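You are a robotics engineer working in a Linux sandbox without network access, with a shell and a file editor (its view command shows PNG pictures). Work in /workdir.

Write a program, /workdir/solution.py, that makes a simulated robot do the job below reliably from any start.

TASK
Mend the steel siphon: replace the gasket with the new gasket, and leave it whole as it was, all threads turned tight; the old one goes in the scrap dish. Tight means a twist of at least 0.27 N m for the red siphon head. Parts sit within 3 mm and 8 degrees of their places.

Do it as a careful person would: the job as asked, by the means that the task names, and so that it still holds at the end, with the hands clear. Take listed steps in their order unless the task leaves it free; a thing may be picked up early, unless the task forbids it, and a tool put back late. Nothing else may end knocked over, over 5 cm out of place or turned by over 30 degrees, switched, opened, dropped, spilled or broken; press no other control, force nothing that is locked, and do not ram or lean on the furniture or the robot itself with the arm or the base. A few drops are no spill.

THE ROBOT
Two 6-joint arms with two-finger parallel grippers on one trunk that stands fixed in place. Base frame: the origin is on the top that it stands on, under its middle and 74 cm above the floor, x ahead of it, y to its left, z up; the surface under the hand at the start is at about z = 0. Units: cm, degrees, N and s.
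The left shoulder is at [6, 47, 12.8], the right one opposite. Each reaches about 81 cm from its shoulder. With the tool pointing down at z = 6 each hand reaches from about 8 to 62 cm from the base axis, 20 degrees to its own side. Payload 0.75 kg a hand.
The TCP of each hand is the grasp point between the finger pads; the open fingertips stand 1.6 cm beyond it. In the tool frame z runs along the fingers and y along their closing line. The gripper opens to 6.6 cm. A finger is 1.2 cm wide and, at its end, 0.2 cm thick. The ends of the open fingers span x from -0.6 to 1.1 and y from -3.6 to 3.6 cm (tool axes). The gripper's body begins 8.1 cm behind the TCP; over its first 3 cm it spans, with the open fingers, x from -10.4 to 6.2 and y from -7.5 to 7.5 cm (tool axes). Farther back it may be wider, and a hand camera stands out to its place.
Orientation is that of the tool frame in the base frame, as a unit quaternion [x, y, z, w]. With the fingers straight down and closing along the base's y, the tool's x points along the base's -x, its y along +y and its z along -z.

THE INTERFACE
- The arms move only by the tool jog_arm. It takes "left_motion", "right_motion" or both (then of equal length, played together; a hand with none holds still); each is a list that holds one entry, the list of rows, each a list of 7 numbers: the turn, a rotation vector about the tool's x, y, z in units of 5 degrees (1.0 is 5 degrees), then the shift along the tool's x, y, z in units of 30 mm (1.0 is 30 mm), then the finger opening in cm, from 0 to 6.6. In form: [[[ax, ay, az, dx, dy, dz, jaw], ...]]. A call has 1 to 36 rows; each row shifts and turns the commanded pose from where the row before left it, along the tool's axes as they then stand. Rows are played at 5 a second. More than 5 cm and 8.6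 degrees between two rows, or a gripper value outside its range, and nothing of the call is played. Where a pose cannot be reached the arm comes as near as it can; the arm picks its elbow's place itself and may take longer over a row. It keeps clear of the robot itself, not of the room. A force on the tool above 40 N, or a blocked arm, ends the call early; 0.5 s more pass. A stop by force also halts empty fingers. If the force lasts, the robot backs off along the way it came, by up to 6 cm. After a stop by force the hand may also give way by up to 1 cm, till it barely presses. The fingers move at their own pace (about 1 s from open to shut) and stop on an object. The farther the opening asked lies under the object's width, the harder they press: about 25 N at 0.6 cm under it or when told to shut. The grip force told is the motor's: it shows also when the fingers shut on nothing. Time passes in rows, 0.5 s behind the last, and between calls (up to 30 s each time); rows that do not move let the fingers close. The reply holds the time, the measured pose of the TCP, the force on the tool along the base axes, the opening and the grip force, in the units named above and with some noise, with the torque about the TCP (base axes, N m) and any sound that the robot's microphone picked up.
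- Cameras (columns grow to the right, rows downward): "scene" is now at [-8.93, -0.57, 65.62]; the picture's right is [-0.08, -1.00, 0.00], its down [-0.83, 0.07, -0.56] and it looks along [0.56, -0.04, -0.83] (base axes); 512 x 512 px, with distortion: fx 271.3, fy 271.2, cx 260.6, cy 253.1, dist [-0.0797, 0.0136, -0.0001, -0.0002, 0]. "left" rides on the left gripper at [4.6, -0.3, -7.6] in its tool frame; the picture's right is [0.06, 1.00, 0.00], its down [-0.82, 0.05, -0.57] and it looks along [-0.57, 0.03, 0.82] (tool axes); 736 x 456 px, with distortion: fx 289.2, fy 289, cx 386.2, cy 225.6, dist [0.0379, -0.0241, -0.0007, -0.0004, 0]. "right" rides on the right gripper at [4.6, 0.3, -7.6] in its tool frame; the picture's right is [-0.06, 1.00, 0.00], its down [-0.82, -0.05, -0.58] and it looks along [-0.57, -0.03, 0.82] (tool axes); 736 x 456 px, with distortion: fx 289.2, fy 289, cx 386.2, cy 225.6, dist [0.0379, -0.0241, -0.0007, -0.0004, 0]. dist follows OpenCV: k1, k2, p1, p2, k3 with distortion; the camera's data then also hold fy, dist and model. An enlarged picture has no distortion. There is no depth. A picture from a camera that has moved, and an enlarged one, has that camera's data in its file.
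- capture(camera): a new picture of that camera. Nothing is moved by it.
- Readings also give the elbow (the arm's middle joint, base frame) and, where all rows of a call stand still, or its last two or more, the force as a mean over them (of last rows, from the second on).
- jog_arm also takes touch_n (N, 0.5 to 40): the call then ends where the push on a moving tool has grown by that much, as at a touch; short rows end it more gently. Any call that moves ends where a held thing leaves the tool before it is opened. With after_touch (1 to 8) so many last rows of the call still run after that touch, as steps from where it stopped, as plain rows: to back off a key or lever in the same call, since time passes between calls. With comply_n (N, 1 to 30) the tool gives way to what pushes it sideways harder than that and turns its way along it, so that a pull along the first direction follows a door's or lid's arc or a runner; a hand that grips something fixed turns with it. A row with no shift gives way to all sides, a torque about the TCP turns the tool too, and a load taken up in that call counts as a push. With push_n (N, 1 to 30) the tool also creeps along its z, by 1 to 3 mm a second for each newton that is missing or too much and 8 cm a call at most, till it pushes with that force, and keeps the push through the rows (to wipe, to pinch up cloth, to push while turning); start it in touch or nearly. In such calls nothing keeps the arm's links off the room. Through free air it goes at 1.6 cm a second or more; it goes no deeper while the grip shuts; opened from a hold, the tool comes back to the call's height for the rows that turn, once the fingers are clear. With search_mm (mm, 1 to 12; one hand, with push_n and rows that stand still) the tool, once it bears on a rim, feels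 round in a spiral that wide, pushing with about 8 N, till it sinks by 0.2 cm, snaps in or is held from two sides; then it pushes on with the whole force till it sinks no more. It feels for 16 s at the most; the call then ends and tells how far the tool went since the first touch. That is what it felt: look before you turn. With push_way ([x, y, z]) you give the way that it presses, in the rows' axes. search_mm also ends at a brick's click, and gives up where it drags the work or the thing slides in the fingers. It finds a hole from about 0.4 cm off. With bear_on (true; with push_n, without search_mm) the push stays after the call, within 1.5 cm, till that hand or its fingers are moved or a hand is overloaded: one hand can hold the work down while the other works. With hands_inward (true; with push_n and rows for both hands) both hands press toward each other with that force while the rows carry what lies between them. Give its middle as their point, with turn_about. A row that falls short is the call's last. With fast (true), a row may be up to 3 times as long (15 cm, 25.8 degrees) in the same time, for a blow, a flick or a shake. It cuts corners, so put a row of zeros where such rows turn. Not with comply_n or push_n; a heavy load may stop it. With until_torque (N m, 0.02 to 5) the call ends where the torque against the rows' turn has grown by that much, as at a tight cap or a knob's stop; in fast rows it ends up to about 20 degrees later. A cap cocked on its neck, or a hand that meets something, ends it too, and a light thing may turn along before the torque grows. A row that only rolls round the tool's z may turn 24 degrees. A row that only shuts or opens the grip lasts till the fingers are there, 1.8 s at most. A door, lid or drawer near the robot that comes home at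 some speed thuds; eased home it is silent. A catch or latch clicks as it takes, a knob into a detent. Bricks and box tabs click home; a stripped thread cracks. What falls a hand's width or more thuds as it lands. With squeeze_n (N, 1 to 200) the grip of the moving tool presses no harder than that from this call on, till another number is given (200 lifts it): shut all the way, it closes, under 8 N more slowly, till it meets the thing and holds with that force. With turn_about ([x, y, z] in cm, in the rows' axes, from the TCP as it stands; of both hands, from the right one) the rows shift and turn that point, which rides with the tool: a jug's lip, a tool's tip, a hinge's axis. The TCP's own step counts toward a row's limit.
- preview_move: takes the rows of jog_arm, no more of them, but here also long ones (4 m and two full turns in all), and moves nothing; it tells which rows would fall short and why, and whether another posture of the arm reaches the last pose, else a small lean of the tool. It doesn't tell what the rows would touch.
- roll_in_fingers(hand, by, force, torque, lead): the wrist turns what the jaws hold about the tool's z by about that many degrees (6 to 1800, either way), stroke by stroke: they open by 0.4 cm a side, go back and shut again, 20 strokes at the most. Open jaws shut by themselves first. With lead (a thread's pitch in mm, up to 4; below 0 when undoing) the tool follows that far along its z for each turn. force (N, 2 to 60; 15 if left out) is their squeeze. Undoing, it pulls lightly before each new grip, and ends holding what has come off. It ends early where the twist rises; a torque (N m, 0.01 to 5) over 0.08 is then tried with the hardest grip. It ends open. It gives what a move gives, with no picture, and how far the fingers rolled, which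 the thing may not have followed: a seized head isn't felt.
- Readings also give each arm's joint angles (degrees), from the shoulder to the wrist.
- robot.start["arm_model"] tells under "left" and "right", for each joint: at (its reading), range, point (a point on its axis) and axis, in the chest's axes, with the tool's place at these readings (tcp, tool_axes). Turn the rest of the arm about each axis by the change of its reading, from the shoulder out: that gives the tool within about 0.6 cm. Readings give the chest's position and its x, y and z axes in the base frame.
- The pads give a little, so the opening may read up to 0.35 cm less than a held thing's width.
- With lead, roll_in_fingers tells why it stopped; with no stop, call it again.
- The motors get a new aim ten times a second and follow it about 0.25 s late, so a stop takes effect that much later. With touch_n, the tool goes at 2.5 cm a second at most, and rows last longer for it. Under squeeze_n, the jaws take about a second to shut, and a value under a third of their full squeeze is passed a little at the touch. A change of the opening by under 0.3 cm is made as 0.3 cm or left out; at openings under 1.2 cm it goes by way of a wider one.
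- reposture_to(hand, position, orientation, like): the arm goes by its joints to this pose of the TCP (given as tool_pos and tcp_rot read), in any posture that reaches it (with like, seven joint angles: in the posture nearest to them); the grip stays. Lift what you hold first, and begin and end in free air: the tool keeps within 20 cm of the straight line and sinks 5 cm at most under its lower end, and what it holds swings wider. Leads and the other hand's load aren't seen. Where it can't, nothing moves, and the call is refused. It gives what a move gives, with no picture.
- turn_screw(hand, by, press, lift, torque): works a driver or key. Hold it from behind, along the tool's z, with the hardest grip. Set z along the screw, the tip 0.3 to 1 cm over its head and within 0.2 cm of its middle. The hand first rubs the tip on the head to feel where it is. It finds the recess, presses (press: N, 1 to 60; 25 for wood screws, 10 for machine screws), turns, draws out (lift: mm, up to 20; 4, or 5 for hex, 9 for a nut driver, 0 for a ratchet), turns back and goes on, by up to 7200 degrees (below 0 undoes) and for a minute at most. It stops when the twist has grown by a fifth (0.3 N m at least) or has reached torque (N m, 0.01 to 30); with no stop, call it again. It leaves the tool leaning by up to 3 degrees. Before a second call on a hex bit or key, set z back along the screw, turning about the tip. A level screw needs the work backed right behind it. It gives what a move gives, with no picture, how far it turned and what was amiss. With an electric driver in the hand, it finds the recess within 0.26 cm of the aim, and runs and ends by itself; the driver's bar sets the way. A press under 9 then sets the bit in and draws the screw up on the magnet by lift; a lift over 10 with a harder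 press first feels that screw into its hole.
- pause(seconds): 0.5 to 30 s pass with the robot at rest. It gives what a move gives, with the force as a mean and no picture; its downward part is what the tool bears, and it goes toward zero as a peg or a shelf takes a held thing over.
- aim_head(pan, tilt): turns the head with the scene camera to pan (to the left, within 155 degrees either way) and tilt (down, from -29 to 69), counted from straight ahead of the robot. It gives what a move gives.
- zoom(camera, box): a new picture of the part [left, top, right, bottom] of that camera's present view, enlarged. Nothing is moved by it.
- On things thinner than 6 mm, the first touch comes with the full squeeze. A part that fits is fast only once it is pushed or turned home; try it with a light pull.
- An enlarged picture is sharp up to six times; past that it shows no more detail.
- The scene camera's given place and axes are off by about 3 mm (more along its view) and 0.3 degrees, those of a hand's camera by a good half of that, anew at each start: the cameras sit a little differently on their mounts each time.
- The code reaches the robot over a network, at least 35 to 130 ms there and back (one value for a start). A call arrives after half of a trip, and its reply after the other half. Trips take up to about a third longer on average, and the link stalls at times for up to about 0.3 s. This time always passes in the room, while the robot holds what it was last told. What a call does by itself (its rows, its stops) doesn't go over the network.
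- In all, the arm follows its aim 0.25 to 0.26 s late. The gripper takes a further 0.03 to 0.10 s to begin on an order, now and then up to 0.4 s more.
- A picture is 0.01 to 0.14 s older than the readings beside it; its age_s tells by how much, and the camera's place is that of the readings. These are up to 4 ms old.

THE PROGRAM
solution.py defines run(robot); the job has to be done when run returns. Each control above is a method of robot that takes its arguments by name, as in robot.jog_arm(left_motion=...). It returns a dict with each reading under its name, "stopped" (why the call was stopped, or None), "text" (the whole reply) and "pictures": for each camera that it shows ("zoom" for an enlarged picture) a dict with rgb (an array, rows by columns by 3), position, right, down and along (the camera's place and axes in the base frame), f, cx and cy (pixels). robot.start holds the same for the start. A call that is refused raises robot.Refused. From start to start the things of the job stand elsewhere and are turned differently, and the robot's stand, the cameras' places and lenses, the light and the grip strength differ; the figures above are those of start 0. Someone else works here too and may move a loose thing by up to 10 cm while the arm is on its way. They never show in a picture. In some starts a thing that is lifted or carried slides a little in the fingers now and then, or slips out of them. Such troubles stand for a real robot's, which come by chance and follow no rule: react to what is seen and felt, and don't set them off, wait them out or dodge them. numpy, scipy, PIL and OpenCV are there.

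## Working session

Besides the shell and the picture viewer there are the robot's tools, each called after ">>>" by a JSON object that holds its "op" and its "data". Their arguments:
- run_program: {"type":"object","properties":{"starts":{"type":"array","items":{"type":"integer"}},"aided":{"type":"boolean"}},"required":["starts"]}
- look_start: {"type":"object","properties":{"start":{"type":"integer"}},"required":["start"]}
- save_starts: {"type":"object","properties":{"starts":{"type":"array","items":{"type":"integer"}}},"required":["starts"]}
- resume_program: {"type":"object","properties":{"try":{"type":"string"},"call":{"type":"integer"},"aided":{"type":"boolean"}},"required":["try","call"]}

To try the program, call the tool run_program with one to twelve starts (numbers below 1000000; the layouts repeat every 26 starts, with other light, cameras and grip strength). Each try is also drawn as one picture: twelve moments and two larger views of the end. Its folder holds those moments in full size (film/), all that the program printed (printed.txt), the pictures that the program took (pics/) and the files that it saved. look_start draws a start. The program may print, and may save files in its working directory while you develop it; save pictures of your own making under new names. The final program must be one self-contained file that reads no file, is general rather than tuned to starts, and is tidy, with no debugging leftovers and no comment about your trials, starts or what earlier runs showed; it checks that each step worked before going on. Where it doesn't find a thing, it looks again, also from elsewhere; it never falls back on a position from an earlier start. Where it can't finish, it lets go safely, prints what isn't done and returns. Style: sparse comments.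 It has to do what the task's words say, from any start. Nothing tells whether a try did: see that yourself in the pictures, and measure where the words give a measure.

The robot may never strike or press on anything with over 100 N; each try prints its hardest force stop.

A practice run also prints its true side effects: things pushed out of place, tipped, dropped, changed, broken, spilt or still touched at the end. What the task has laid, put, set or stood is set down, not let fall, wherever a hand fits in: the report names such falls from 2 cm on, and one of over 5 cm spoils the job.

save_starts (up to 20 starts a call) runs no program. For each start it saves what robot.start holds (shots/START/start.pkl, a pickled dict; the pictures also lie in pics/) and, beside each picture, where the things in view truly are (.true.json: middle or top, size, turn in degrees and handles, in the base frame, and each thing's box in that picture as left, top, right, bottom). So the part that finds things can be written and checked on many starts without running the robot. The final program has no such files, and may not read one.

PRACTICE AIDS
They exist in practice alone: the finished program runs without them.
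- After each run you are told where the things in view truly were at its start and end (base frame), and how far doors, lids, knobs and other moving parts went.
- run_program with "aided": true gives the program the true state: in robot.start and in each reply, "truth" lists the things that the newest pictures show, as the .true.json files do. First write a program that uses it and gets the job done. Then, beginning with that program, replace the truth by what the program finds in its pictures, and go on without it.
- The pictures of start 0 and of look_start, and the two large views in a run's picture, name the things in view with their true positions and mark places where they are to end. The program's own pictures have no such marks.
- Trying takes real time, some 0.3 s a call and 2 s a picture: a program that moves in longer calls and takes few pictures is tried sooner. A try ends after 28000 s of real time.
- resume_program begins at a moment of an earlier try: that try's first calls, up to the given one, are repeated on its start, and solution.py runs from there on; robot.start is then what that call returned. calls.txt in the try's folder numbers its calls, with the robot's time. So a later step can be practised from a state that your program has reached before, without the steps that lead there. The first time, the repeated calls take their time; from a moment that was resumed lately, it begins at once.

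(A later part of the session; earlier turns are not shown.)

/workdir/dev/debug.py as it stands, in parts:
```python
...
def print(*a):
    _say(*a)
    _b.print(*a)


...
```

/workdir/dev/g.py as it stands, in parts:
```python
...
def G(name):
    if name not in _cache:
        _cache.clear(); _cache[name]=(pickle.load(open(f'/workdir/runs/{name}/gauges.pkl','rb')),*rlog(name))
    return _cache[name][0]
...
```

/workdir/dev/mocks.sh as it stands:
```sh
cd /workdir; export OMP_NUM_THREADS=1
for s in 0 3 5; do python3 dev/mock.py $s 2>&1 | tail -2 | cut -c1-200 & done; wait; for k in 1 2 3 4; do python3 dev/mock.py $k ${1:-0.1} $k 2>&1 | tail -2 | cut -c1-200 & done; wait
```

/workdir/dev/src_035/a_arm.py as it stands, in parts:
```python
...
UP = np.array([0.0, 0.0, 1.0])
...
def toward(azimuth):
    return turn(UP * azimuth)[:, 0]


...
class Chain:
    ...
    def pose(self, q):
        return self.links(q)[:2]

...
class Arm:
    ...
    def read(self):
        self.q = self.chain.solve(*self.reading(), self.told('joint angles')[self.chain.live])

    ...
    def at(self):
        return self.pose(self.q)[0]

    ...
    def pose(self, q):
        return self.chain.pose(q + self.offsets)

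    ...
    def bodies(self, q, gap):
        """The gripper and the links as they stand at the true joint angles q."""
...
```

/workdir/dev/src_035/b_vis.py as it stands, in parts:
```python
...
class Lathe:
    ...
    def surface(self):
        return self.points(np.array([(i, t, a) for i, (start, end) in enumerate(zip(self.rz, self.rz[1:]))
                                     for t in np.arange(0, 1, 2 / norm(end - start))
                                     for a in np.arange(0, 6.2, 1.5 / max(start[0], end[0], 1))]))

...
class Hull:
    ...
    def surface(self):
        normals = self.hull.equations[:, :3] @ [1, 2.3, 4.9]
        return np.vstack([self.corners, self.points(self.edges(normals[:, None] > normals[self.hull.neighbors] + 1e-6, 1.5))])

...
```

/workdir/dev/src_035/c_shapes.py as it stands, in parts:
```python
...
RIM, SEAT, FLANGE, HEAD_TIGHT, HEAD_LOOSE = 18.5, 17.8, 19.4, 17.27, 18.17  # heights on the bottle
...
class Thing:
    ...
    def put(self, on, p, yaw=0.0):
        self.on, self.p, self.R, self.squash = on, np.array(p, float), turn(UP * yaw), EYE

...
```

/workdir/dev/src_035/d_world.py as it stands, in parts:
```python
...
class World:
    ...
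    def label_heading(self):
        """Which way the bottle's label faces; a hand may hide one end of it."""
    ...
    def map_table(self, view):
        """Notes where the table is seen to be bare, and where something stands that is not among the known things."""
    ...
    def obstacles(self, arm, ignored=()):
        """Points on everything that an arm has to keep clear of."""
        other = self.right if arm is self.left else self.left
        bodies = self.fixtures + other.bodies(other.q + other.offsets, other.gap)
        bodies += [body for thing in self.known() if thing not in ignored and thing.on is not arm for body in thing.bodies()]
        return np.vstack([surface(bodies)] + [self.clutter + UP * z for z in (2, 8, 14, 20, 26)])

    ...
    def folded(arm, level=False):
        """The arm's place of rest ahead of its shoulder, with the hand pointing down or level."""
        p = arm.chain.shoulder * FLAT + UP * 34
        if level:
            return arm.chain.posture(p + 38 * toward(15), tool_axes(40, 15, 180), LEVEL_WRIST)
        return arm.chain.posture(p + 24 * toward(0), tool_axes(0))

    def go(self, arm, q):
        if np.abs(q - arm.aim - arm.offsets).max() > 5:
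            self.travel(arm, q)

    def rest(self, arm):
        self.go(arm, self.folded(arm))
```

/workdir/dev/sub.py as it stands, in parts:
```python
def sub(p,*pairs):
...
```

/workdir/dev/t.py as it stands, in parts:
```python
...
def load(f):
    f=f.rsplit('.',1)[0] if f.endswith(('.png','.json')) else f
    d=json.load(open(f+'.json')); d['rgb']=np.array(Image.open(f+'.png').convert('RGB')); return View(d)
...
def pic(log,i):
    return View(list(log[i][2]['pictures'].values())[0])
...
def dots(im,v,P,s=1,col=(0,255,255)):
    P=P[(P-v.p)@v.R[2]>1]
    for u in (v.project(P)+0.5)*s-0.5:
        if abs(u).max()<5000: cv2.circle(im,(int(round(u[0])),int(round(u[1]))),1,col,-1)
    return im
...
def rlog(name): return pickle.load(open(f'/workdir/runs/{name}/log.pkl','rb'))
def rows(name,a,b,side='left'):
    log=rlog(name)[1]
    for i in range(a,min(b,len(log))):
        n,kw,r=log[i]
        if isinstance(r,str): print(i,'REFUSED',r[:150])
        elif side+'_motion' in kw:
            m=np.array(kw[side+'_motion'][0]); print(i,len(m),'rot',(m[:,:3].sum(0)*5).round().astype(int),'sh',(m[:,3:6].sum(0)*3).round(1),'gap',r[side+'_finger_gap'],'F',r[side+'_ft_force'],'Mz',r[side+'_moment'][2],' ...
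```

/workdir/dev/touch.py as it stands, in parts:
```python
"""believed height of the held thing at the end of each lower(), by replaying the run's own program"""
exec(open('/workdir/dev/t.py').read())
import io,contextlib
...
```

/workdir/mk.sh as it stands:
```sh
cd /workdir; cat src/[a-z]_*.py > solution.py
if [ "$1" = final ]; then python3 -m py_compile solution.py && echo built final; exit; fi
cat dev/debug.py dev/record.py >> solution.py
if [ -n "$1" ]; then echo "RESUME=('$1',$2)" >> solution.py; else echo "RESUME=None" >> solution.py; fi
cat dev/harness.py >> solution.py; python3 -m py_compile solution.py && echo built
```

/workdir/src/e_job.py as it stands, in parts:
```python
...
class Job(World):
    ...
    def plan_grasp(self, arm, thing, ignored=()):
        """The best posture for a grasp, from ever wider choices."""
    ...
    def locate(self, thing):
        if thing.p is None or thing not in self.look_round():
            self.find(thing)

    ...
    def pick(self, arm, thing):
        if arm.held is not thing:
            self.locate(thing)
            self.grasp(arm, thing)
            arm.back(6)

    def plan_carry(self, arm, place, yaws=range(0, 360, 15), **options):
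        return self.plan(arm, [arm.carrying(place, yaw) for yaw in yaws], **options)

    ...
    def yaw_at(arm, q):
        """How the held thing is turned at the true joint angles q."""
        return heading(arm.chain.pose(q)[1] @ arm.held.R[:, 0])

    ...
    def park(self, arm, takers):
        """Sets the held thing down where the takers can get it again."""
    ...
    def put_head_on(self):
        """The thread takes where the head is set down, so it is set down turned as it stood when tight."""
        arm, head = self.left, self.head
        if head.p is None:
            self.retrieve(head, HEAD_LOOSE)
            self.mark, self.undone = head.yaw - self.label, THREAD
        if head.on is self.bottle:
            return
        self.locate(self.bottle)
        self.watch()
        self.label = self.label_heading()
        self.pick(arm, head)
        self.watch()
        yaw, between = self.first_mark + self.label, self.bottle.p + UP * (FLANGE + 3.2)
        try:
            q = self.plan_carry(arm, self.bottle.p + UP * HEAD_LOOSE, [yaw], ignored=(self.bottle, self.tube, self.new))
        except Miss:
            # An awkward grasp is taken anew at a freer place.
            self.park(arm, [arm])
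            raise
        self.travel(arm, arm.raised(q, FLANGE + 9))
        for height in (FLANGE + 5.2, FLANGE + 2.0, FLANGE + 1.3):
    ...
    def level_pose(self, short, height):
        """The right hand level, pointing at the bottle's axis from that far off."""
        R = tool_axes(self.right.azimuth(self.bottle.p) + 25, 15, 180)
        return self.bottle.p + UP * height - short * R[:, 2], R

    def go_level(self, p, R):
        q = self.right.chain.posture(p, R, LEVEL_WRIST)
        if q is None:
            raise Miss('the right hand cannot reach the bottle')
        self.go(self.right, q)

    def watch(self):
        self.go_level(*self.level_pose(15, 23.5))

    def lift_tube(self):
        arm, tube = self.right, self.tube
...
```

```bash
cd /workdir && export OMP_NUM_THREADS=1 && nproc && cat > dev/moved.py <<'E'
exec(open('/workdir/dev/t.py').read())
import collections
def world(name,step='head'):
    st,log=rlog(name); G=pickle.load(open(f'/workdir/runs/{name}/gauges.pkl','rb'))
    class Rb: Refused=KeyError; start=st
    j=Job(Rb)
    def restore(g):
        own={None:None,'left':j.left,'right':j.right,**{t.name:t for t in j.things}}
        for t in j.things: on,t.p,t.R,t.squash=g['things'][t.name]; t.on=own[on]
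        for a,s in zip(j.arms,g['arms']): a.offsets,a.q,a.gauged_at,h,a.aim=s[:5]; a.held=own[h]
        j.link.state.update(g['state'])
    restore(G[0]); i=[k for k,(n,kw,r) in enumerate(log) if kw.get('camera')=='scene'][0]
    j.scene=pic(log,i); j.map_table(j.scene)
    g=[g for g in G if list(g['sought'])==['head'] and g['things']['head'][0] is None][0]
    restore(g); j.first_mark,j.label=90,0
    return j
if __name__=='__main__':
  rng=np.random.default_rng(0)
  for name in sys.argv[1:]:
    j=world(name); L,h=j.left,j.head; p0,y0=h.p.copy(),h.yaw; C=collections.Counter(); bad=[]
    n=0
    while n<16:
        p=p0+rng.uniform(4,10)*toward(rng.uniform(0,360)); h.put(None,p,y0+rng.uniform(-20,20)); L.held=None
        pts=j.obstacles(L,(h,)); pts=pts[pts[:,2]<9]
        if KDTree(pts).query(surface(h.bodies()))[0].min()<1.2: continue
        n+=1; yaw=h.yaw
        try: q=j.plan_grasp(L,h)
        except Miss: C['nograsp']+=1; bad.append((p[:2].round().tolist(),round(yaw))); continue
        P,R=L.chain.pose(q); h.on,h.p,h.R=L,(h.p-P)@R,R.T@h.R; L.held=h
        tilt=round(np.degrees(np.arccos(min(1,-R[2,2]))))
        try: j.plan_carry(L,j.bottle.p+UP*HEAD_LOOSE,[90],ignored=(j.bottle,j.tube,j.new)); C[f't{tilt}']+=1; continue
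        except Miss: pass
        got={}
        j.look_round=lambda: None; j.set_down=lambda arm,place,q: got.update(place=place,yaw=j.yaw_at(arm,q))
        try: j.park(L,[L])
        except Miss: C['nopark']+=1; continue
        h.put(None,got['place'],got['yaw']); L.held=None
        try:
            q=j.plan_grasp(L,h); P,R=L.chain.pose(q); h.on,h.p,h.R=L,(h.p-P)@R,R.T@h.R; L.held=h
            j.plan_carry(L,j.bottle.p+UP*HEAD_LOOSE,[90],ignored=(j.bottle,j.tube,j.new)); C['repark_ok']+=1
        except Miss: C['repark_bad']+=1
    print(name,p0[:2].round(),round(y0),dict(C),bad,flush=True)
E
ls runs | grep -E "^03[24]_" | xargs -P 3 -n 4 timeout 560 python3 dev/moved.py 2>&1 | cut -c1-260
```

```text
1
032_start39 [ 4. 18.] 70 {'t0': 16} []
032_start30 [ 4. 19.] 69 {'t0': 14, 't10': 1, 't15': 1} []
032_start35 [33. 49.] -135 {'t0': 15, 't20': 1} []
032_start32 [ 7. 16.] 104 {'t0': 16} []
032_start40 [ 4. 16.] 24 {'t0': 12, 't20': 2, 't15': 1, 't10': 1} []
032_start36 [12. 12.] 90 {'t0': 13, 't15': 2, 't20': 1} []
032_start33 [ 6. 18.] 90 {'t0': 16} []
032_start41 [ 8. 16.] 104 {'t0': 15, 't20': 1} []
032_start37 [14.  9.] 89 {'t15': 1, 't10': 1, 't0': 14} []
032_start34 [12. 18.] 86 {'t0': 15, 't10': 1} []
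032_start38 [ 4. 18.] 70 {'t0': 15, 't10': 1} []
034_start32 [ 7. 17.] 104 {'t0': 15, 't20': 1} []
032_start42 [28. 49.] 136 {'t0': 11, 't10': 1, 't20': 3, 'repark_ok': 1} []
034_start45 [ 5. 18.] 65 {'t0': 16} []
034_start39 [ 5. 18.] 83 {'t0': 16} []
034_start49 [ 4. 16.] 78 {'t0': 12, 't10': 1, 't5': 2, 't15': 1} []
034_start43 [ 4. 16.] 120 {'t0': 14, 't5': 2} []
034_start46 [ 6. 12.] 13 {'t0': 10, 't15': 3, 't10': 1, 't5': 1, 'nograsp': 1} [([-2.0, 9.0], 5)]
034_start50 [ 5. 18.] 102 {'t0': 14, 't15': 1, 't20': 1} []
034_start44 [10. 13.] 88 {'t0': 15, 't15': 1} []
034_start47 [11. 16.] 102 {'t15': 1, 't20': 3, 't0': 12} []
034_start48 [11. 18.] 100 {'t0': 15, 't20': 1} []
034_start51 [36. -1.] 121 {'t20': 2, 'nograsp': 4, 't0': 5, 't15': 2, 't10': 3} [([30.0, 1.0], 140), ([31.0, -4.0], 123), ([28.0, -5.0], 112), ([27.0, -2.0], 115)]
034_start52 [ 5. 18.] 68 {'t0': 15, 't20': 1} []
```

```bash
cd /workdir && export OMP_NUM_THREADS=1 && python3 - <<'E'
exec(open('dev/sub.py').read())
sub('src/e_job.py',
 ("""        self.locate(self.bottle)
        self.watch()
        self.label = self.label_heading()
        self.pick(arm, head)
        self.watch()
""","""        self.go(self.right, self.folded(self.right, True))
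        self.locate(self.bottle)
        self.label = self.label_heading()
        self.pick(arm, head)
        if head.at[1] < self.bottle.p[1] + 5:
            self.rest(arm)  # makes way for the right hand, whose camera watches the fit
        self.go_level(*self.level_pose(15, 23.5))
"""),
 ("""    def watch(self):
        self.go_level(*self.level_pose(15, 23.5))

""",""))
E
grep -n "watch" src/*.py | cut -c1-140; ./mk.sh && timeout 550 bash dev/mocks.sh 0.1
```

```text
src/d_world.py:217:    def plan(self, arm, poses, ignored=(), gap=OPEN, watched=None, least=0.8):
src/d_world.py:225:            if watched is not None:
src/d_world.py:226:                uv = self.scene.project([watched + 2 * toward(angle) + UP * z for angle in range(0, 360, 60) for z in (-2
src/e_job.py:267:            self.rest(arm)  # makes way for the right hand, whose camera watches the fit
src/e_job.py:446:            q = self.plan_carry(arm, rim + UP, gap=arm.gap, watched=rim)
built
The gasket is replaced, the head is tight and the old gasket is in the dish.
clock 645 jogs 358 [None, None]
The gasket is replaced, the head is tight and the old gasket is in the dish.
clock 655 jogs 360 [None, None]
The gasket is replaced, the head is tight and the old gasket is in the dish.
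clock 657 jogs 360 [None, None]
The gasket is replaced, the head is tight and the old gasket is in the dish.
clock 756 jogs 413 [None, None]
The gasket is replaced, the head is tight and the old gasket is in the dish.
clock 986 jogs 537 [None, None]
The gasket is replaced, the head is tight and the old gasket is in the dish.
clock 828 jogs 460 [None, None]
Not done: finding the parts, taking the head off, lifting the dip tube out, taking the old gasket out, fitting the new gasket, putting the dip tube back, putting the head on, tightening the head, putt
clock 266 jogs 180 [None, None]
```

>>> {"op": "run_program", "data": {"starts": [55,58,51,65,66,67,68,69,70,71,72,73]}}

```text
start 55: the program ran to its end; ended at 890 s after 629 calls; force stops 0; side effects: none; picture: runs/036_start55/film.png
truly, at the start (base frame, cm): new gasket middle [4.9, 20.2, 0.8], turned -54.0 degrees; red siphon head middle [20.6, 9.5, 21.1], turned -90.0 degrees; scrap dish top [20.2, -22.3, 0.4], turned -89.0 degrees; leaflet middle [45.9, 32.8, 13.3], turned -100.0 degrees; tube stand middle [25.6, 30.0, 3.8], turned -90.0 degrees; steel siphon bottle middle [20.6, 10.0, 9.3], turned -90.0 degrees; scrap dish middle [20.2, -22.3, 1.3], turned -89.0 degrees
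truly, at the end (base frame, cm): red siphon head middle [21.0, 10.2, 21.1], turned -75.0 degrees; gasket middle [20.8, -22.4, 1.2], turned 163.0 degrees; scrap dish top [20.3, -22.2, 0.4], turned -89.0 degrees; leaflet middle [45.9, 32.8, 13.3], turned -100.0 degrees; tube stand middle [25.6, 30.0, 3.8], turned -90.0 degrees; scrap dish middle [20.3, -22.2, 1.3], turned -89.0 degrees
While taking the old gasket out: the fingers shut to 3.7 cm, not on the old gasket.
The gasket is replaced, the head is tight and the old gasket is in the dish.

start 58: the program ran to its end; ended at 981 s after 711 calls; force stops 0; side effects: none; picture: runs/036_start58/film.png
truly, at the start (base frame, cm): new gasket middle [10.8, 1.3, 0.8], turned 77.0 degrees; red siphon head middle [20.6, -0.5, 21.1], turned -90.0 degrees; scrap dish top [0.1, -16.2, 0.4], turned -92.0 degrees; steel siphon bottle middle [20.6, 0.0, 9.3], turned -90.0 degrees; leaflet middle [45.3, 31.0, 13.3], turned -100.0 degrees; tube stand middle [25.6, 20.0, 3.8], turned -90.0 degrees; scrap dish middle [0.1, -16.2, 1.3], turned -92.0 degrees
truly, at the end (base frame, cm): red siphon head middle [20.2, -0.3, 21.1], turned -92.0 degrees; gasket middle [0.1, -16.6, 1.2], turned -149.0 degrees; scrap dish top [0.1, -16.2, 0.4], turned -92.0 degrees; leaflet middle [45.3, 31.0, 13.3], turned -100.0 degrees; tube stand middle [25.6, 20.0, 3.8], turned -90.0 degrees
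While tightening the head: the head is short of its tight place.
The gasket is replaced, the head is tight and the old gasket is in the dish.

start 51: the program ran to its end; ended at 937 s after 645 calls; force stops 0; side effects: none; picture: runs/036_start51/film.png
truly, at the start (base frame, cm): new gasket middle [7.8, 17.0, 0.8], turned -41.0 degrees; red siphon head middle [20.6, 9.5, 21.1], turned -90.0 degrees; scrap dish top [12.0, -19.0, 0.4], turned -104.0 degrees; leaflet middle [46.5, 34.9, 13.3], turned -98.0 degrees; tube stand middle [25.6, 30.0, 3.8], turned -90.0 degrees; steel siphon bottle middle [20.6, 10.0, 9.3], turned -90.0 degrees
truly, at the end (base frame, cm): red siphon head middle [20.5, 9.3, 21.1], turned -89.0 degrees; gasket middle [12.0, -19.2, 1.2], turned -164.0 degrees; scrap dish top [12.0, -19.0, 0.4], turned -104.0 degrees; leaflet middle [46.5, 34.9, 13.3], turned -98.0 degrees; tube stand middle [25.6, 30.0, 3.8], turned -90.0 degrees
The gasket is replaced, the head is tight and the old gasket is in the dish.

start 65: the program ran to its end; ended at 1208 s after 891 calls; force stops 0; side effects: none; picture: runs/036_start65/film.png
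truly, at the start (base frame, cm): new gasket middle [20.0, 22.1, 0.8], turned 65.0 degrees; red siphon head middle [30.6, 9.5, 21.1], turned -90.0 degrees; scrap dish top [18.8, -10.5, 0.4], turned -99.0 degrees; steel siphon bottle middle [30.6, 10.0, 9.3], turned -90.0 degrees; tube stand middle [35.6, 30.0, 3.8], turned -90.0 degrees; leaflet middle [57.7, 38.5, 13.3], turned -83.0 degrees
truly, at the end (base frame, cm): red siphon head middle [30.7, 10.2, 21.1], turned -89.0 degrees; gasket middle [19.1, 12.4, 0.8], turned -95.0 degrees; scrap dish top [18.8, -10.5, 0.4], turned -99.0 degrees; tube stand middle [35.6, 30.0, 3.8], turned -90.0 degrees; leaflet middle [57.7, 38.5, 13.3], turned -83.0 degrees
While putting the old gasket in the dish: the old gasket did not show as expected.
While putting the old gasket in the dish: the old gasket was not found.
While putting the old gasket in the dish: the old gasket was not found.
While putting the old gasket in the dish: the old gasket was not found.
While putting the old gasket in the dish: the old gasket was not found.
While putting the old gasket in the dish: the old gasket was not found.
Not done: putting the old gasket in the dish.

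start 66: the program ran to its end; ended at 973 s after 679 calls; force stops 0; side effects: none; picture: runs/036_start66/film.png
truly, at the start (base frame, cm): new gasket middle [14.8, 25.0, 0.8], turned 5.0 degrees; red siphon head middle [20.6, 4.5, 21.1], turned -90.0 degrees; scrap dish top [17.2, -14.3, 0.4], turned -78.0 degrees; leaflet middle [44.4, 33.8, 13.3], turned -96.0 degrees; tube stand middle [25.6, 25.0, 3.8], turned -90.0 degrees; steel siphon bottle middle [20.6, 5.0, 9.3], turned -90.0 degrees
truly, at the end (base frame, cm): red siphon head middle [20.6, 4.3, 21.1], turned -95.0 degrees; gasket middle [16.9, -14.1, 1.2], turned -119.0 degrees; scrap dish top [17.2, -14.3, 0.4], turned -78.0 degrees; leaflet middle [44.4, 33.8, 13.3], turned -96.0 degrees; tube stand middle [25.6, 25.0, 3.8], turned -90.0 degrees
The gasket is replaced, the head is tight and the old gasket is in the dish.

start 67: the program ran to its end; ended at 873 s after 631 calls; force stops 0; side effects: none; picture: runs/036_start67/film.png
truly, at the start (base frame, cm): new gasket middle [5.9, 31.3, 0.8], turned -154.0 degrees; red siphon head middle [25.6, 9.5, 21.1], turned -90.0 degrees; scrap dish top [14.3, -15.7, 0.4], turned -75.0 degrees; tube stand middle [30.6, 30.0, 3.8], turned -90.0 degrees; leaflet middle [50.7, 40.0, 13.3], turned -96.0 degrees; steel siphon bottle middle [25.6, 10.0, 9.3], turned -90.0 degrees
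truly, at the end (base frame, cm): red siphon head middle [25.8, 9.9, 21.1], turned -86.0 degrees; gasket middle [14.3, -15.7, 1.2], turned 121.0 degrees; scrap dish top [14.3, -15.6, 0.4], turned -75.0 degrees; leaflet middle [50.7, 40.0, 13.3], turned -96.0 degrees; tube stand middle [30.6, 30.0, 3.8], turned -90.0 degrees
The gasket is replaced, the head is tight and the old gasket is in the dish.

start 68: the program ran to its end; ended at 952 s after 640 calls; force stops 0; side effects: none; picture: runs/036_start68/film.png
truly, at the start (base frame, cm): new gasket middle [10.7, 16.9, 0.8], turned 90.0 degrees; red siphon head middle [25.6, 9.5, 21.1], turned -90.0 degrees; scrap dish top [14.5, -14.6, 0.4], turned -123.0 degrees; steel siphon bottle middle [25.6, 10.0, 9.3], turned -90.0 degrees; tube stand middle [30.6, 30.0, 3.8], turned -90.0 degrees; leaflet middle [51.7, 40.2, 13.3], turned -90.0 degrees
truly, at the end (base frame, cm): red siphon head middle [25.6, 9.8, 21.1], turned -86.0 degrees; gasket middle [14.3, -14.8, 1.2], turned -97.0 degrees; scrap dish top [14.5, -14.6, 0.4], turned -123.0 degrees; leaflet middle [51.7, 40.2, 13.3], turned -90.0 degrees; tube stand middle [30.6, 30.0, 3.8], turned -90.0 degrees
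The gasket is replaced, the head is tight and the old gasket is in the dish.

start 69: the program ran to its end; ended at 915 s after 666 calls; force stops 0; side effects: none; picture: runs/036_start69/film.png
truly, at the start (base frame, cm): new gasket middle [16.7, 20.1, 0.8], turned 47.0 degrees; red siphon head middle [20.6, 9.5, 21.1], turned -90.0 degrees; scrap dish top [21.8, -13.0, 0.4], turned -67.0 degrees; leaflet middle [44.0, 34.6, 13.3], turned -94.0 degrees; tube stand middle [25.6, 30.0, 3.8], turned -90.0 degrees; steel siphon bottle middle [20.6, 10.0, 9.3], turned -90.0 degrees
truly, at the end (base frame, cm): red siphon head middle [20.6, 9.8, 21.1], turned -84.0 degrees; gasket middle [21.6, -13.0, 1.2], turned 74.0 degrees; scrap dish top [21.8, -13.0, 0.4], turned -67.0 degrees; leaflet middle [44.0, 34.6, 13.3], turned -94.0 degrees; tube stand middle [25.6, 30.0, 3.8], turned -90.0 degrees
The gasket is replaced, the head is tight and the old gasket is in the dish.

start 70: the program ran to its end; ended at 928 s after 663 calls; force stops 0; side effects: none; picture: runs/036_start70/film.png
truly, at the start (base frame, cm): new gasket middle [7.5, 27.5, 0.8], turned 150.0 degrees; red siphon head middle [20.6, -0.5, 21.1], turned -90.0 degrees; scrap dish top [23.1, -21.0, 0.4], turned -54.0 degrees; leaflet middle [41.8, 30.2, 13.3], turned -89.0 degrees; tube stand middle [25.6, 20.0, 3.8], turned -90.0 degrees; scrap dish middle [23.1, -21.0, 1.3], turned -54.0 degrees
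truly, at the end (base frame, cm): red siphon head middle [20.5, -0.5, 21.1], turned -91.0 degrees; gasket middle [23.4, -21.0, 1.2], turned 164.0 degrees; scrap dish top [23.2, -20.9, 0.4], turned -54.0 degrees; leaflet middle [41.8, 30.2, 13.3], turned -89.0 degrees; tube stand middle [25.6, 20.0, 3.8], turned -90.0 degrees; scrap dish middle [23.2, -20.9, 1.3], turned -54.0 degrees
The gasket is replaced, the head is tight and the old gasket is in the dish.

start 71: the program ran to its end; ended at 934 s after 670 calls; force stops 0; side effects: none; picture: runs/036_start71/film.png
truly, at the start (base frame, cm): new gasket middle [21.7, 18.1, 0.8], turned -74.0 degrees; red siphon head middle [30.6, 4.5, 21.1], turned -90.0 degrees; scrap dish top [15.9, -10.8, 0.4], turned -81.0 degrees; steel siphon bottle middle [30.6, 5.0, 9.3], turned -90.0 degrees; tube stand middle [35.6, 25.0, 3.8], turned -90.0 degrees
truly, at the end (base frame, cm): red siphon head middle [29.7, 5.6, 21.1], turned -84.0 degrees; gasket middle [16.0, -11.3, 1.2], turned 2.0 degrees; scrap dish top [15.9, -10.8, 0.4], turned -81.0 degrees; leaflet middle [59.2, 43.4, 13.3], turned -92.0 degrees; tube stand middle [35.6, 25.0, 3.8], turned -90.0 degrees
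The gasket is replaced, the head is tight and the old gasket is in the dish.

start 72: the program ran to its end; ended at 378 s after 262 calls; force stops 7, the hardest at 47 N; side effects: none; picture: runs/036_start72/film.png
truly, at the start (base frame, cm): new gasket middle [6.9, 22.4, 0.8], turned 87.0 degrees; red siphon head middle [20.6, 9.5, 21.1], turned -90.0 degrees; scrap dish top [21.2, -6.5, 0.4], turned -103.0 degrees; leaflet middle [45.3, 37.8, 13.3], turned -101.0 degrees; tube stand middle [25.6, 30.0, 3.8], turned -90.0 degrees; steel siphon bottle middle [20.6, 10.0, 9.3], turned -90.0 degrees
truly, at the end (base frame, cm): new gasket middle [6.9, 22.4, 0.8], turned 87.0 degrees; white dip tube middle [20.7, 10.1, 12.8], turned -89.0 degrees; brass valve middle [20.6, 10.1, 21.9], turned -89.0 degrees; valve spring middle [20.6, 10.1, 22.7], turned -89.0 degrees; red siphon head middle [44.2, 10.4, 3.8], turned -47.0 degrees; gasket middle [20.7, 10.1, 18.6], turned -89.0 degrees; scrap dish top [21.2, -6.5, 0.4], turned -103.0 degrees; leaflet middle [49.0, 38.1, 13.3], turned -93.0 degrees; tube stand middle [25.6, 30.0, 3.8], turned -90.0 degrees
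While taking the head off: the left arm stopped: stopped in row 12 (left hand): the force on the tool passed its limit at 47 N (the readings are from after the stop); the commanded pose is now the measured one.
While taking the head off: the left arm stopped: stopped in row 12 (left hand): the force on the tool passed its limit at 47 N (the readings are from after the stop); the commanded pose is now the measured one.
While taking the head off: the left arm stopped: stopped in row 12 (left hand): the force on the tool passed its limit at 44 N (the readings are from after the stop); the commanded pose is now the measured one.
While taking the head off: the left arm stopped: stopped in row 12 (left hand): the force on the tool passed its limit at 41 N (the readings are from after the stop); the commanded pose is now the measured one.
While taking the head off: the left arm stopped: stopped in row 12 (left hand): the force on the tool passed its limit at 43 N (the readings are from after the stop); the commanded pose is now the measured one.
While taking the head off: the left arm stopped: stopped in row 13 (left hand): the force on the tool passed its limit at 40 N (the readings are from after the stop); the commanded pose is now the measured one.
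Not done: taking the head off, lifting the dip tube out, taking the old gasket out, fitting the new gasket, putting the dip tube back, putting the head on, tightening the head, putting the old gasket in the dish.

start 73: the program ran to its end; ended at 930 s after 625 calls; force stops 0; side effects: none; picture: runs/036_start73/film.png
truly, at the start (base frame, cm): new gasket middle [20.4, 39.0, 0.8], turned -141.0 degrees; red siphon head middle [25.6, 4.5, 21.1], turned -90.0 degrees; scrap dish top [31.8, -18.0, 0.4], turned -72.0 degrees; tube stand middle [30.6, 25.0, 3.8], turned -90.0 degrees; steel siphon bottle middle [25.6, 5.0, 9.3], turned -90.0 degrees; leaflet middle [54.6, 40.4, 13.3], turned -92.0 degrees; scrap dish middle [31.8, -18.0, 1.3], turned -72.0 degrees
truly, at the end (base frame, cm): red siphon head middle [25.8, 4.6, 21.1], turned -90.0 degrees; gasket middle [31.9, -18.2, 1.2], turned 150.0 degrees; scrap dish top [31.8, -18.0, 0.4], turned -72.0 degrees; leaflet middle [54.6, 40.4, 13.3], turned -92.0 degrees; tube stand middle [30.6, 25.0, 3.8], turned -90.0 degrees; scrap dish middle [31.8, -18.0, 1.3], turned -72.0 degrees
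The gasket is replaced, the head is tight and the old gasket is in the dish.
```

```bash
cd /workdir && tail -32 runs/036_start72/debug.txt | cut -c1-200; echo; awk '/STEP putting the old/{p=1} p' runs/036_start65/debug.txt | cut -c1-200 | head -30; ls runs/036_start65/*FAIL*
```

```text
label -180 undone 658 105 shut head 5.02 32.9 err [-.02 -.03 -.06] [.04 -.04 -.14]
107 turn 181 undone 839 M -0.18 err [-.09 -.11 -.02] 5.02
115 gauge 0.96 bottle[-.01 .01 0 0 0 0] left[0 0 0 .02 -.02 .01] head[0 0 .05 0 0 -.67]
label -180 undone 838 123 shut head 4.99 32.7 err [-.04 -.01 -.06] [-.01 -.06 -.02]
125 turn 181 undone 1019 M -0.19 err [-.01 -.07 .10] 4.99
136 gauge 1.0 bottle[.02 -.01 0 0 0 0] left[0 0 .01 -.07 .03 -.01] head[0 0 .07 0 0 -.41]
label -181 undone 1020 144 shut head 4.97 32.5 err [-.05 -.12 -.11] [-.05 -.07 -.02]
146 turn 75 undone 1095 M -0.31 err [.02 -.02 .01] 4.97
157 gauge 0.95 bottle[-.06 .02 0 0 0 0] left[0 .03 .01 0 -.01 .05] head[0 0 .01 0 0 -.09]
label -180 undone 1094 165 shut head 5.11 33.0 err [.08 0 -.09] [-.05 -.02 .08]
167 turn 15 undone 1109 M -0.13 err [-.04 -.02 -.12] 5.11
172 plan left [43.52 10.49  2.88] [44. 40. 68.  0. 73. -1.] tilt 0 0.1s
While taking the head off: the left arm stopped: stopped in row 12 (left hand): the force on the tool passed its limit at 47 N (the readings are from after the stop); the commanded pose is now the mea
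179 STEP taking the head off 266 04:59:41
181 plan left [43.52 10.49  2.88] [44. 40. 68.  0. 73. -1.] tilt 0 0.1s
While taking the head off: the left arm stopped: stopped in row 12 (left hand): the force on the tool passed its limit at 47 N (the readings are from after the stop); the commanded pose is now the mea
188 STEP taking the head off 279 05:00:01
190 plan left [43.52 10.49  2.88] [44. 40. 68.  0. 73. -1.] tilt 0 0.1s
While taking the head off: the left arm stopped: stopped in row 12 (left hand): the force on the tool passed its limit at 44 N (the readings are from after the stop); the commanded pose is now the mea
197 STEP taking the head off 292 05:00:21
199 plan left [43.52 10.49  2.88] [44. 40. 68.  0. 73. -1.] tilt 0 0.1s
While taking the head off: the left arm stopped: stopped in row 12 (left hand): the force on the tool passed its limit at 41 N (the readings are from after the stop); the commanded pose is now the mea
206 STEP taking the head off 304 05:00:40
208 plan left [43.52 10.49  2.88] [44. 40. 68.  0. 73. -1.] tilt 0 0.1s
While taking the head off: the left arm stopped: stopped in row 12 (left hand): the force on the tool passed its limit at 43 N (the readings are from after the stop); the commanded pose is now the mea
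215 STEP taking the head off 316 05:00:59
217 plan left [43.52 10.49  2.88] [44. 40. 68.  0. 73. -1.] tilt 0 0.1s
While taking the head off: the left arm stopped: stopped in row 13 (left hand): the force on the tool passed its limit at 40 N (the readings are from after the stop); the commanded pose is now the mea
225 plan left [43.52 10.49  2.88] [44. 40. 68.  0. 73. -1.] tilt 0 0.1s
233 plan left [43.52 10.49  2.88] [44. 40. 68.  0. 73. -1.] tilt 0 0.1s
242 gauge 0.91 bottle[.36 -.12 0 0 0 0] left[.33 -.03 .61 .01 -.74 1.62] head[0 0 -.19 .17 .22 -.16]
Not done: taking the head off, lifting the dip tube out, taking the old gasket out, fitting the new gasket, putting the dip tube back, putting the head on, tightening the head, putting the old gasket 

label -178 undone -0 618 STEP putting the old gasket in the dish 876 05:20:27
620 plan right [13.31  5.81  2.35] [82. 42. 65.  0. 73. 22.] tilt 0 0.5s
621 plan right [13.31  5.81  2.35] [82. 42. 65.  0. 73. 22.] tilt 0 0.5s
626 gauge 0.88 bottle[.18 .11 0 0 0 0] old[.22 .69 0 0 0 0] right[.03 -.27 .02 .20 .24 -1.10]
628 gaugeFAIL 0.0 bottle[0 0 0 0 0 0] old[0 0 0 0 0 0] right[0 .02 .01 .13 -.02 .01]
While putting the old gasket in the dish: the old gasket did not show as expected.
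637 STEP putting the old gasket in the dish 910 05:21:00
While putting the old gasket in the dish: the old gasket was not found.
684 STEP putting the old gasket in the dish 964 05:21:55
While putting the old gasket in the dish: the old gasket was not found.
731 STEP putting the old gasket in the dish 1019 05:22:54
While putting the old gasket in the dish: the old gasket was not found.
778 STEP putting the old gasket in the dish 1074 05:23:56
While putting the old gasket in the dish: the old gasket was not found.
825 STEP putting the old gasket in the dish 1129 05:25:00
842 gaugeFAIL 0.4 bottle[.02 -.12 0 0 0 0] old[.92 -5.49 0 0 0 0] left[-.04 -.34 .21 .02 -.27 -.66]
845 plan right [ 32.56 -53.16   2.21] [ -2.  15. 119. -16.  73. -24.] tilt 30 0.3s
While putting the old gasket in the dish: the old gasket was not found.
Not done: putting the old gasket in the dish.
runs/036_start65/g0628FAIL.jpg
runs/036_start65/g0842FAIL.jpg
```

View /workdir/runs/036_start72/film.png

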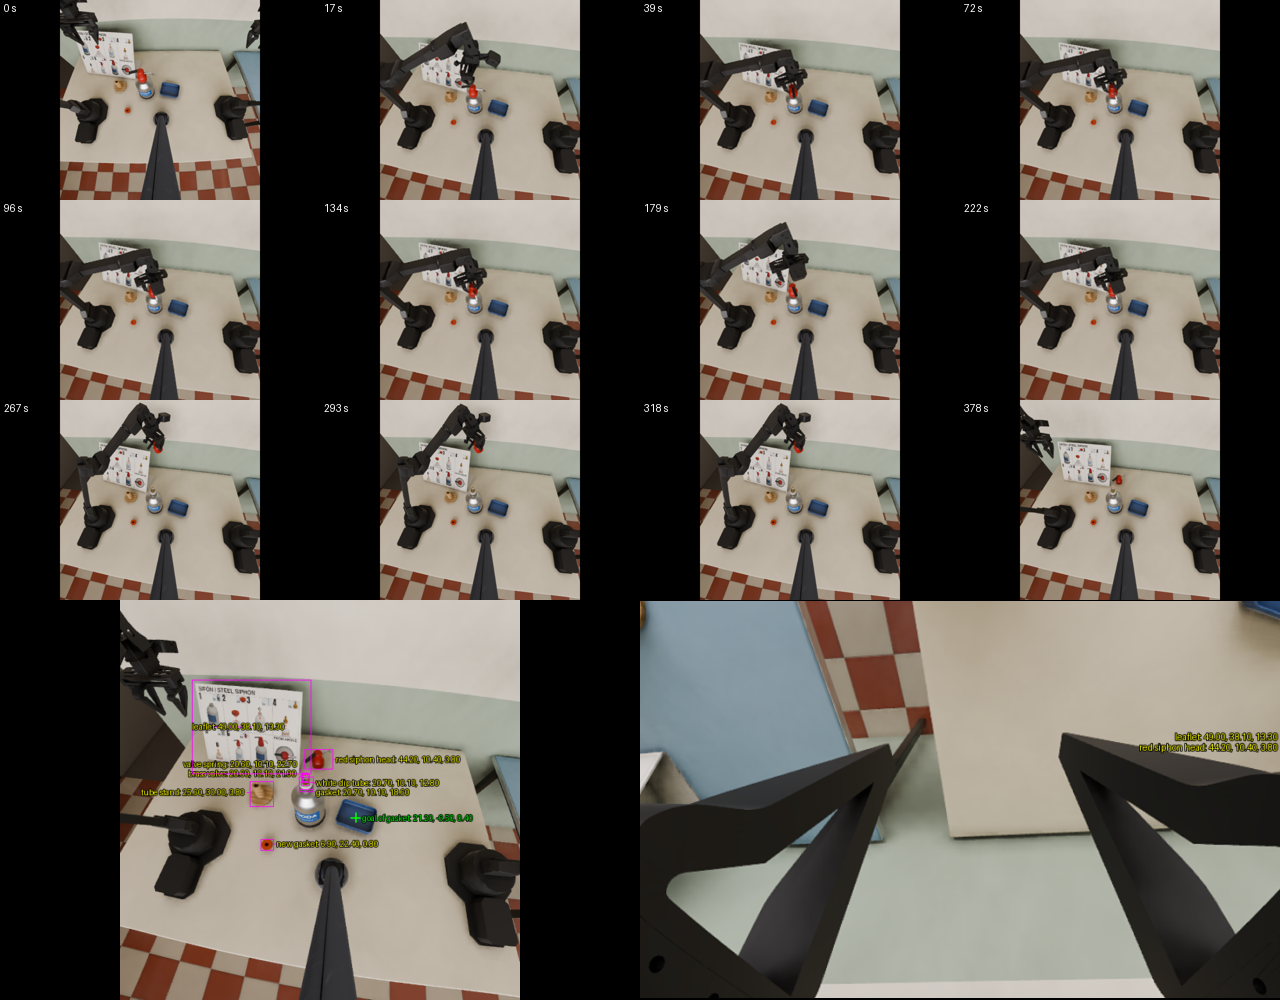

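```bash
cd /workdir && export OMP_NUM_THREADS=1 && python3 - <<'E'
exec(open('dev/t.py').read())
name='036_start72'
st,log=rlog(name); G=pickle.load(open(f'runs/{name}/gauges.pkl','rb'))
class Rb: Refused=KeyError; start=st
j=Job(Rb)
own={None:None,'left':j.left,'right':j.right,**{t.name:t for t in j.things}}
g=G[0]
for t in j.things: on,t.p,t.R,t.squash=g['things'][t.name]; t.on=own[on]
i=[k for k,(n,kw,r) in enumerate(log) if kw.get('camera')=='scene'][0]
v=j.scene=pic(log,i); j.map_table(v)
im=cv2.resize(v.rgb,None,fx=2,fy=2,interpolation=cv2.INTER_CUBIC)
dots(im,v,j.bare,2,(0,200,0)); dots(im,v,j.clutter,2,(255,0,0)); 
dots(im,v,np.array([[43.5,10.5,z] for z in np.arange(0,5,.2)]),2,(0,0,255))
Image.fromarray(im).save('pics/m.png')
rows(name,172,176)
c=j.clutter[(j.clutter[:,1]>0)&(j.clutter[:,1]<30)&(j.clutter[:,0]>30)]
for y in np.unique(c[:,1]): print(y,c[c[:,1]==y][:,0].min(),end=' | ')
print(json.load(open('shots/20/pics/000_scene.true.json'))['things'])
E
```

```text
172 1 rot [0 0 0] sh [ 0.  -0.  -0.3] gap 5.11 F [-2.7, 9.2, -7.1] Mz -0.07 p [20.38, 10.12, 30.62] 
173 8 rot [ -3 -20 -12] sh [-14.   18.6   0.9] gap 5.11 F [-6.6, 6.3, -6.5] Mz 0.07 p [43.55, 10.62, 30.66] 
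174 14 rot [ 0 19 -1] sh [ 4.1  0.9 22. ] gap 5.11 F [-8.9, 7.7, -5.5] Mz 0.02 p [43.82, 10.63, 19.44] STOP
175 13 rot [  0 -10   1] sh [ -3.1   0.  -12.3] gap 5.11 F [-9.1, 9.9, -9.8] Mz 0.12 p [43.71, 10.9, 32.26] 
1.5 60.0 | 3.0 60.0 | 4.5 60.0 | 6.0 60.0 | 7.5 60.0 | 9.0 60.0 | 10.5 60.0 | 12.0 60.0 | 13.5 60.0 | 15.0 60.0 | 16.5 60.0 | 18.0 60.0 | 19.5 60.0 | 21.0 60.0 | 22.5 48.0 | 24.0 48.0 | 25.5 43.5 | 27.0 42.0 | 28.5 36.0 | [{'name': 'new gasket', 'centre': [6.9, 22.4, 0.8], 'size': [3.7, 3.7, 1.6], 'yaw': 87.0, 'tilt': 0, 'foot_top_z': [0.0, 1.6], 'box': [180, 290, 194, 303]}, {'name': 'red siphon head', 'centre': [20.6, 9.5, 21.1], 'size': [13.0, 5.2, 7.6], 'yaw': -90.0, 'tilt': 0, 'foot_top_z': [17.3, 24.9], 'box': [202, 202, 262, 236]}, {'name': 'scrap dish', 'top': [21.2, -6.5, 0.4], 'size': [12.4, 9.4], 'yaw': -103.0}, {'name': 'leaflet', 'centre': [45.3, 37.8, 13.3], 'size': [42.0, 19.3, 26.5], 'yaw': -101.0, 'tilt': 0, 'foot_top_z': [0.0, 26.5], 'box': [90, 99, 237, 226]}, {'name': 'tube stand', 'centre': [25.6, 30.0, 3.8], 'size': [9.0, 9.0, 7.5], 'yaw': -90.0, 'tilt': 0, 'foot_top_z': [0.0, 7.5], 'box': [163, 220, 192, 250]}, {'name': 'steel siphon bottle', 'centre': [20.6, 10.0, 9.3], 'size': [11.0, 11.0, 18.5], 'yaw': -90.0, 'tilt': 0, 'foot_top_z': [0.0, 18.5], 'box': [214, 220, 256, 275]}]
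```

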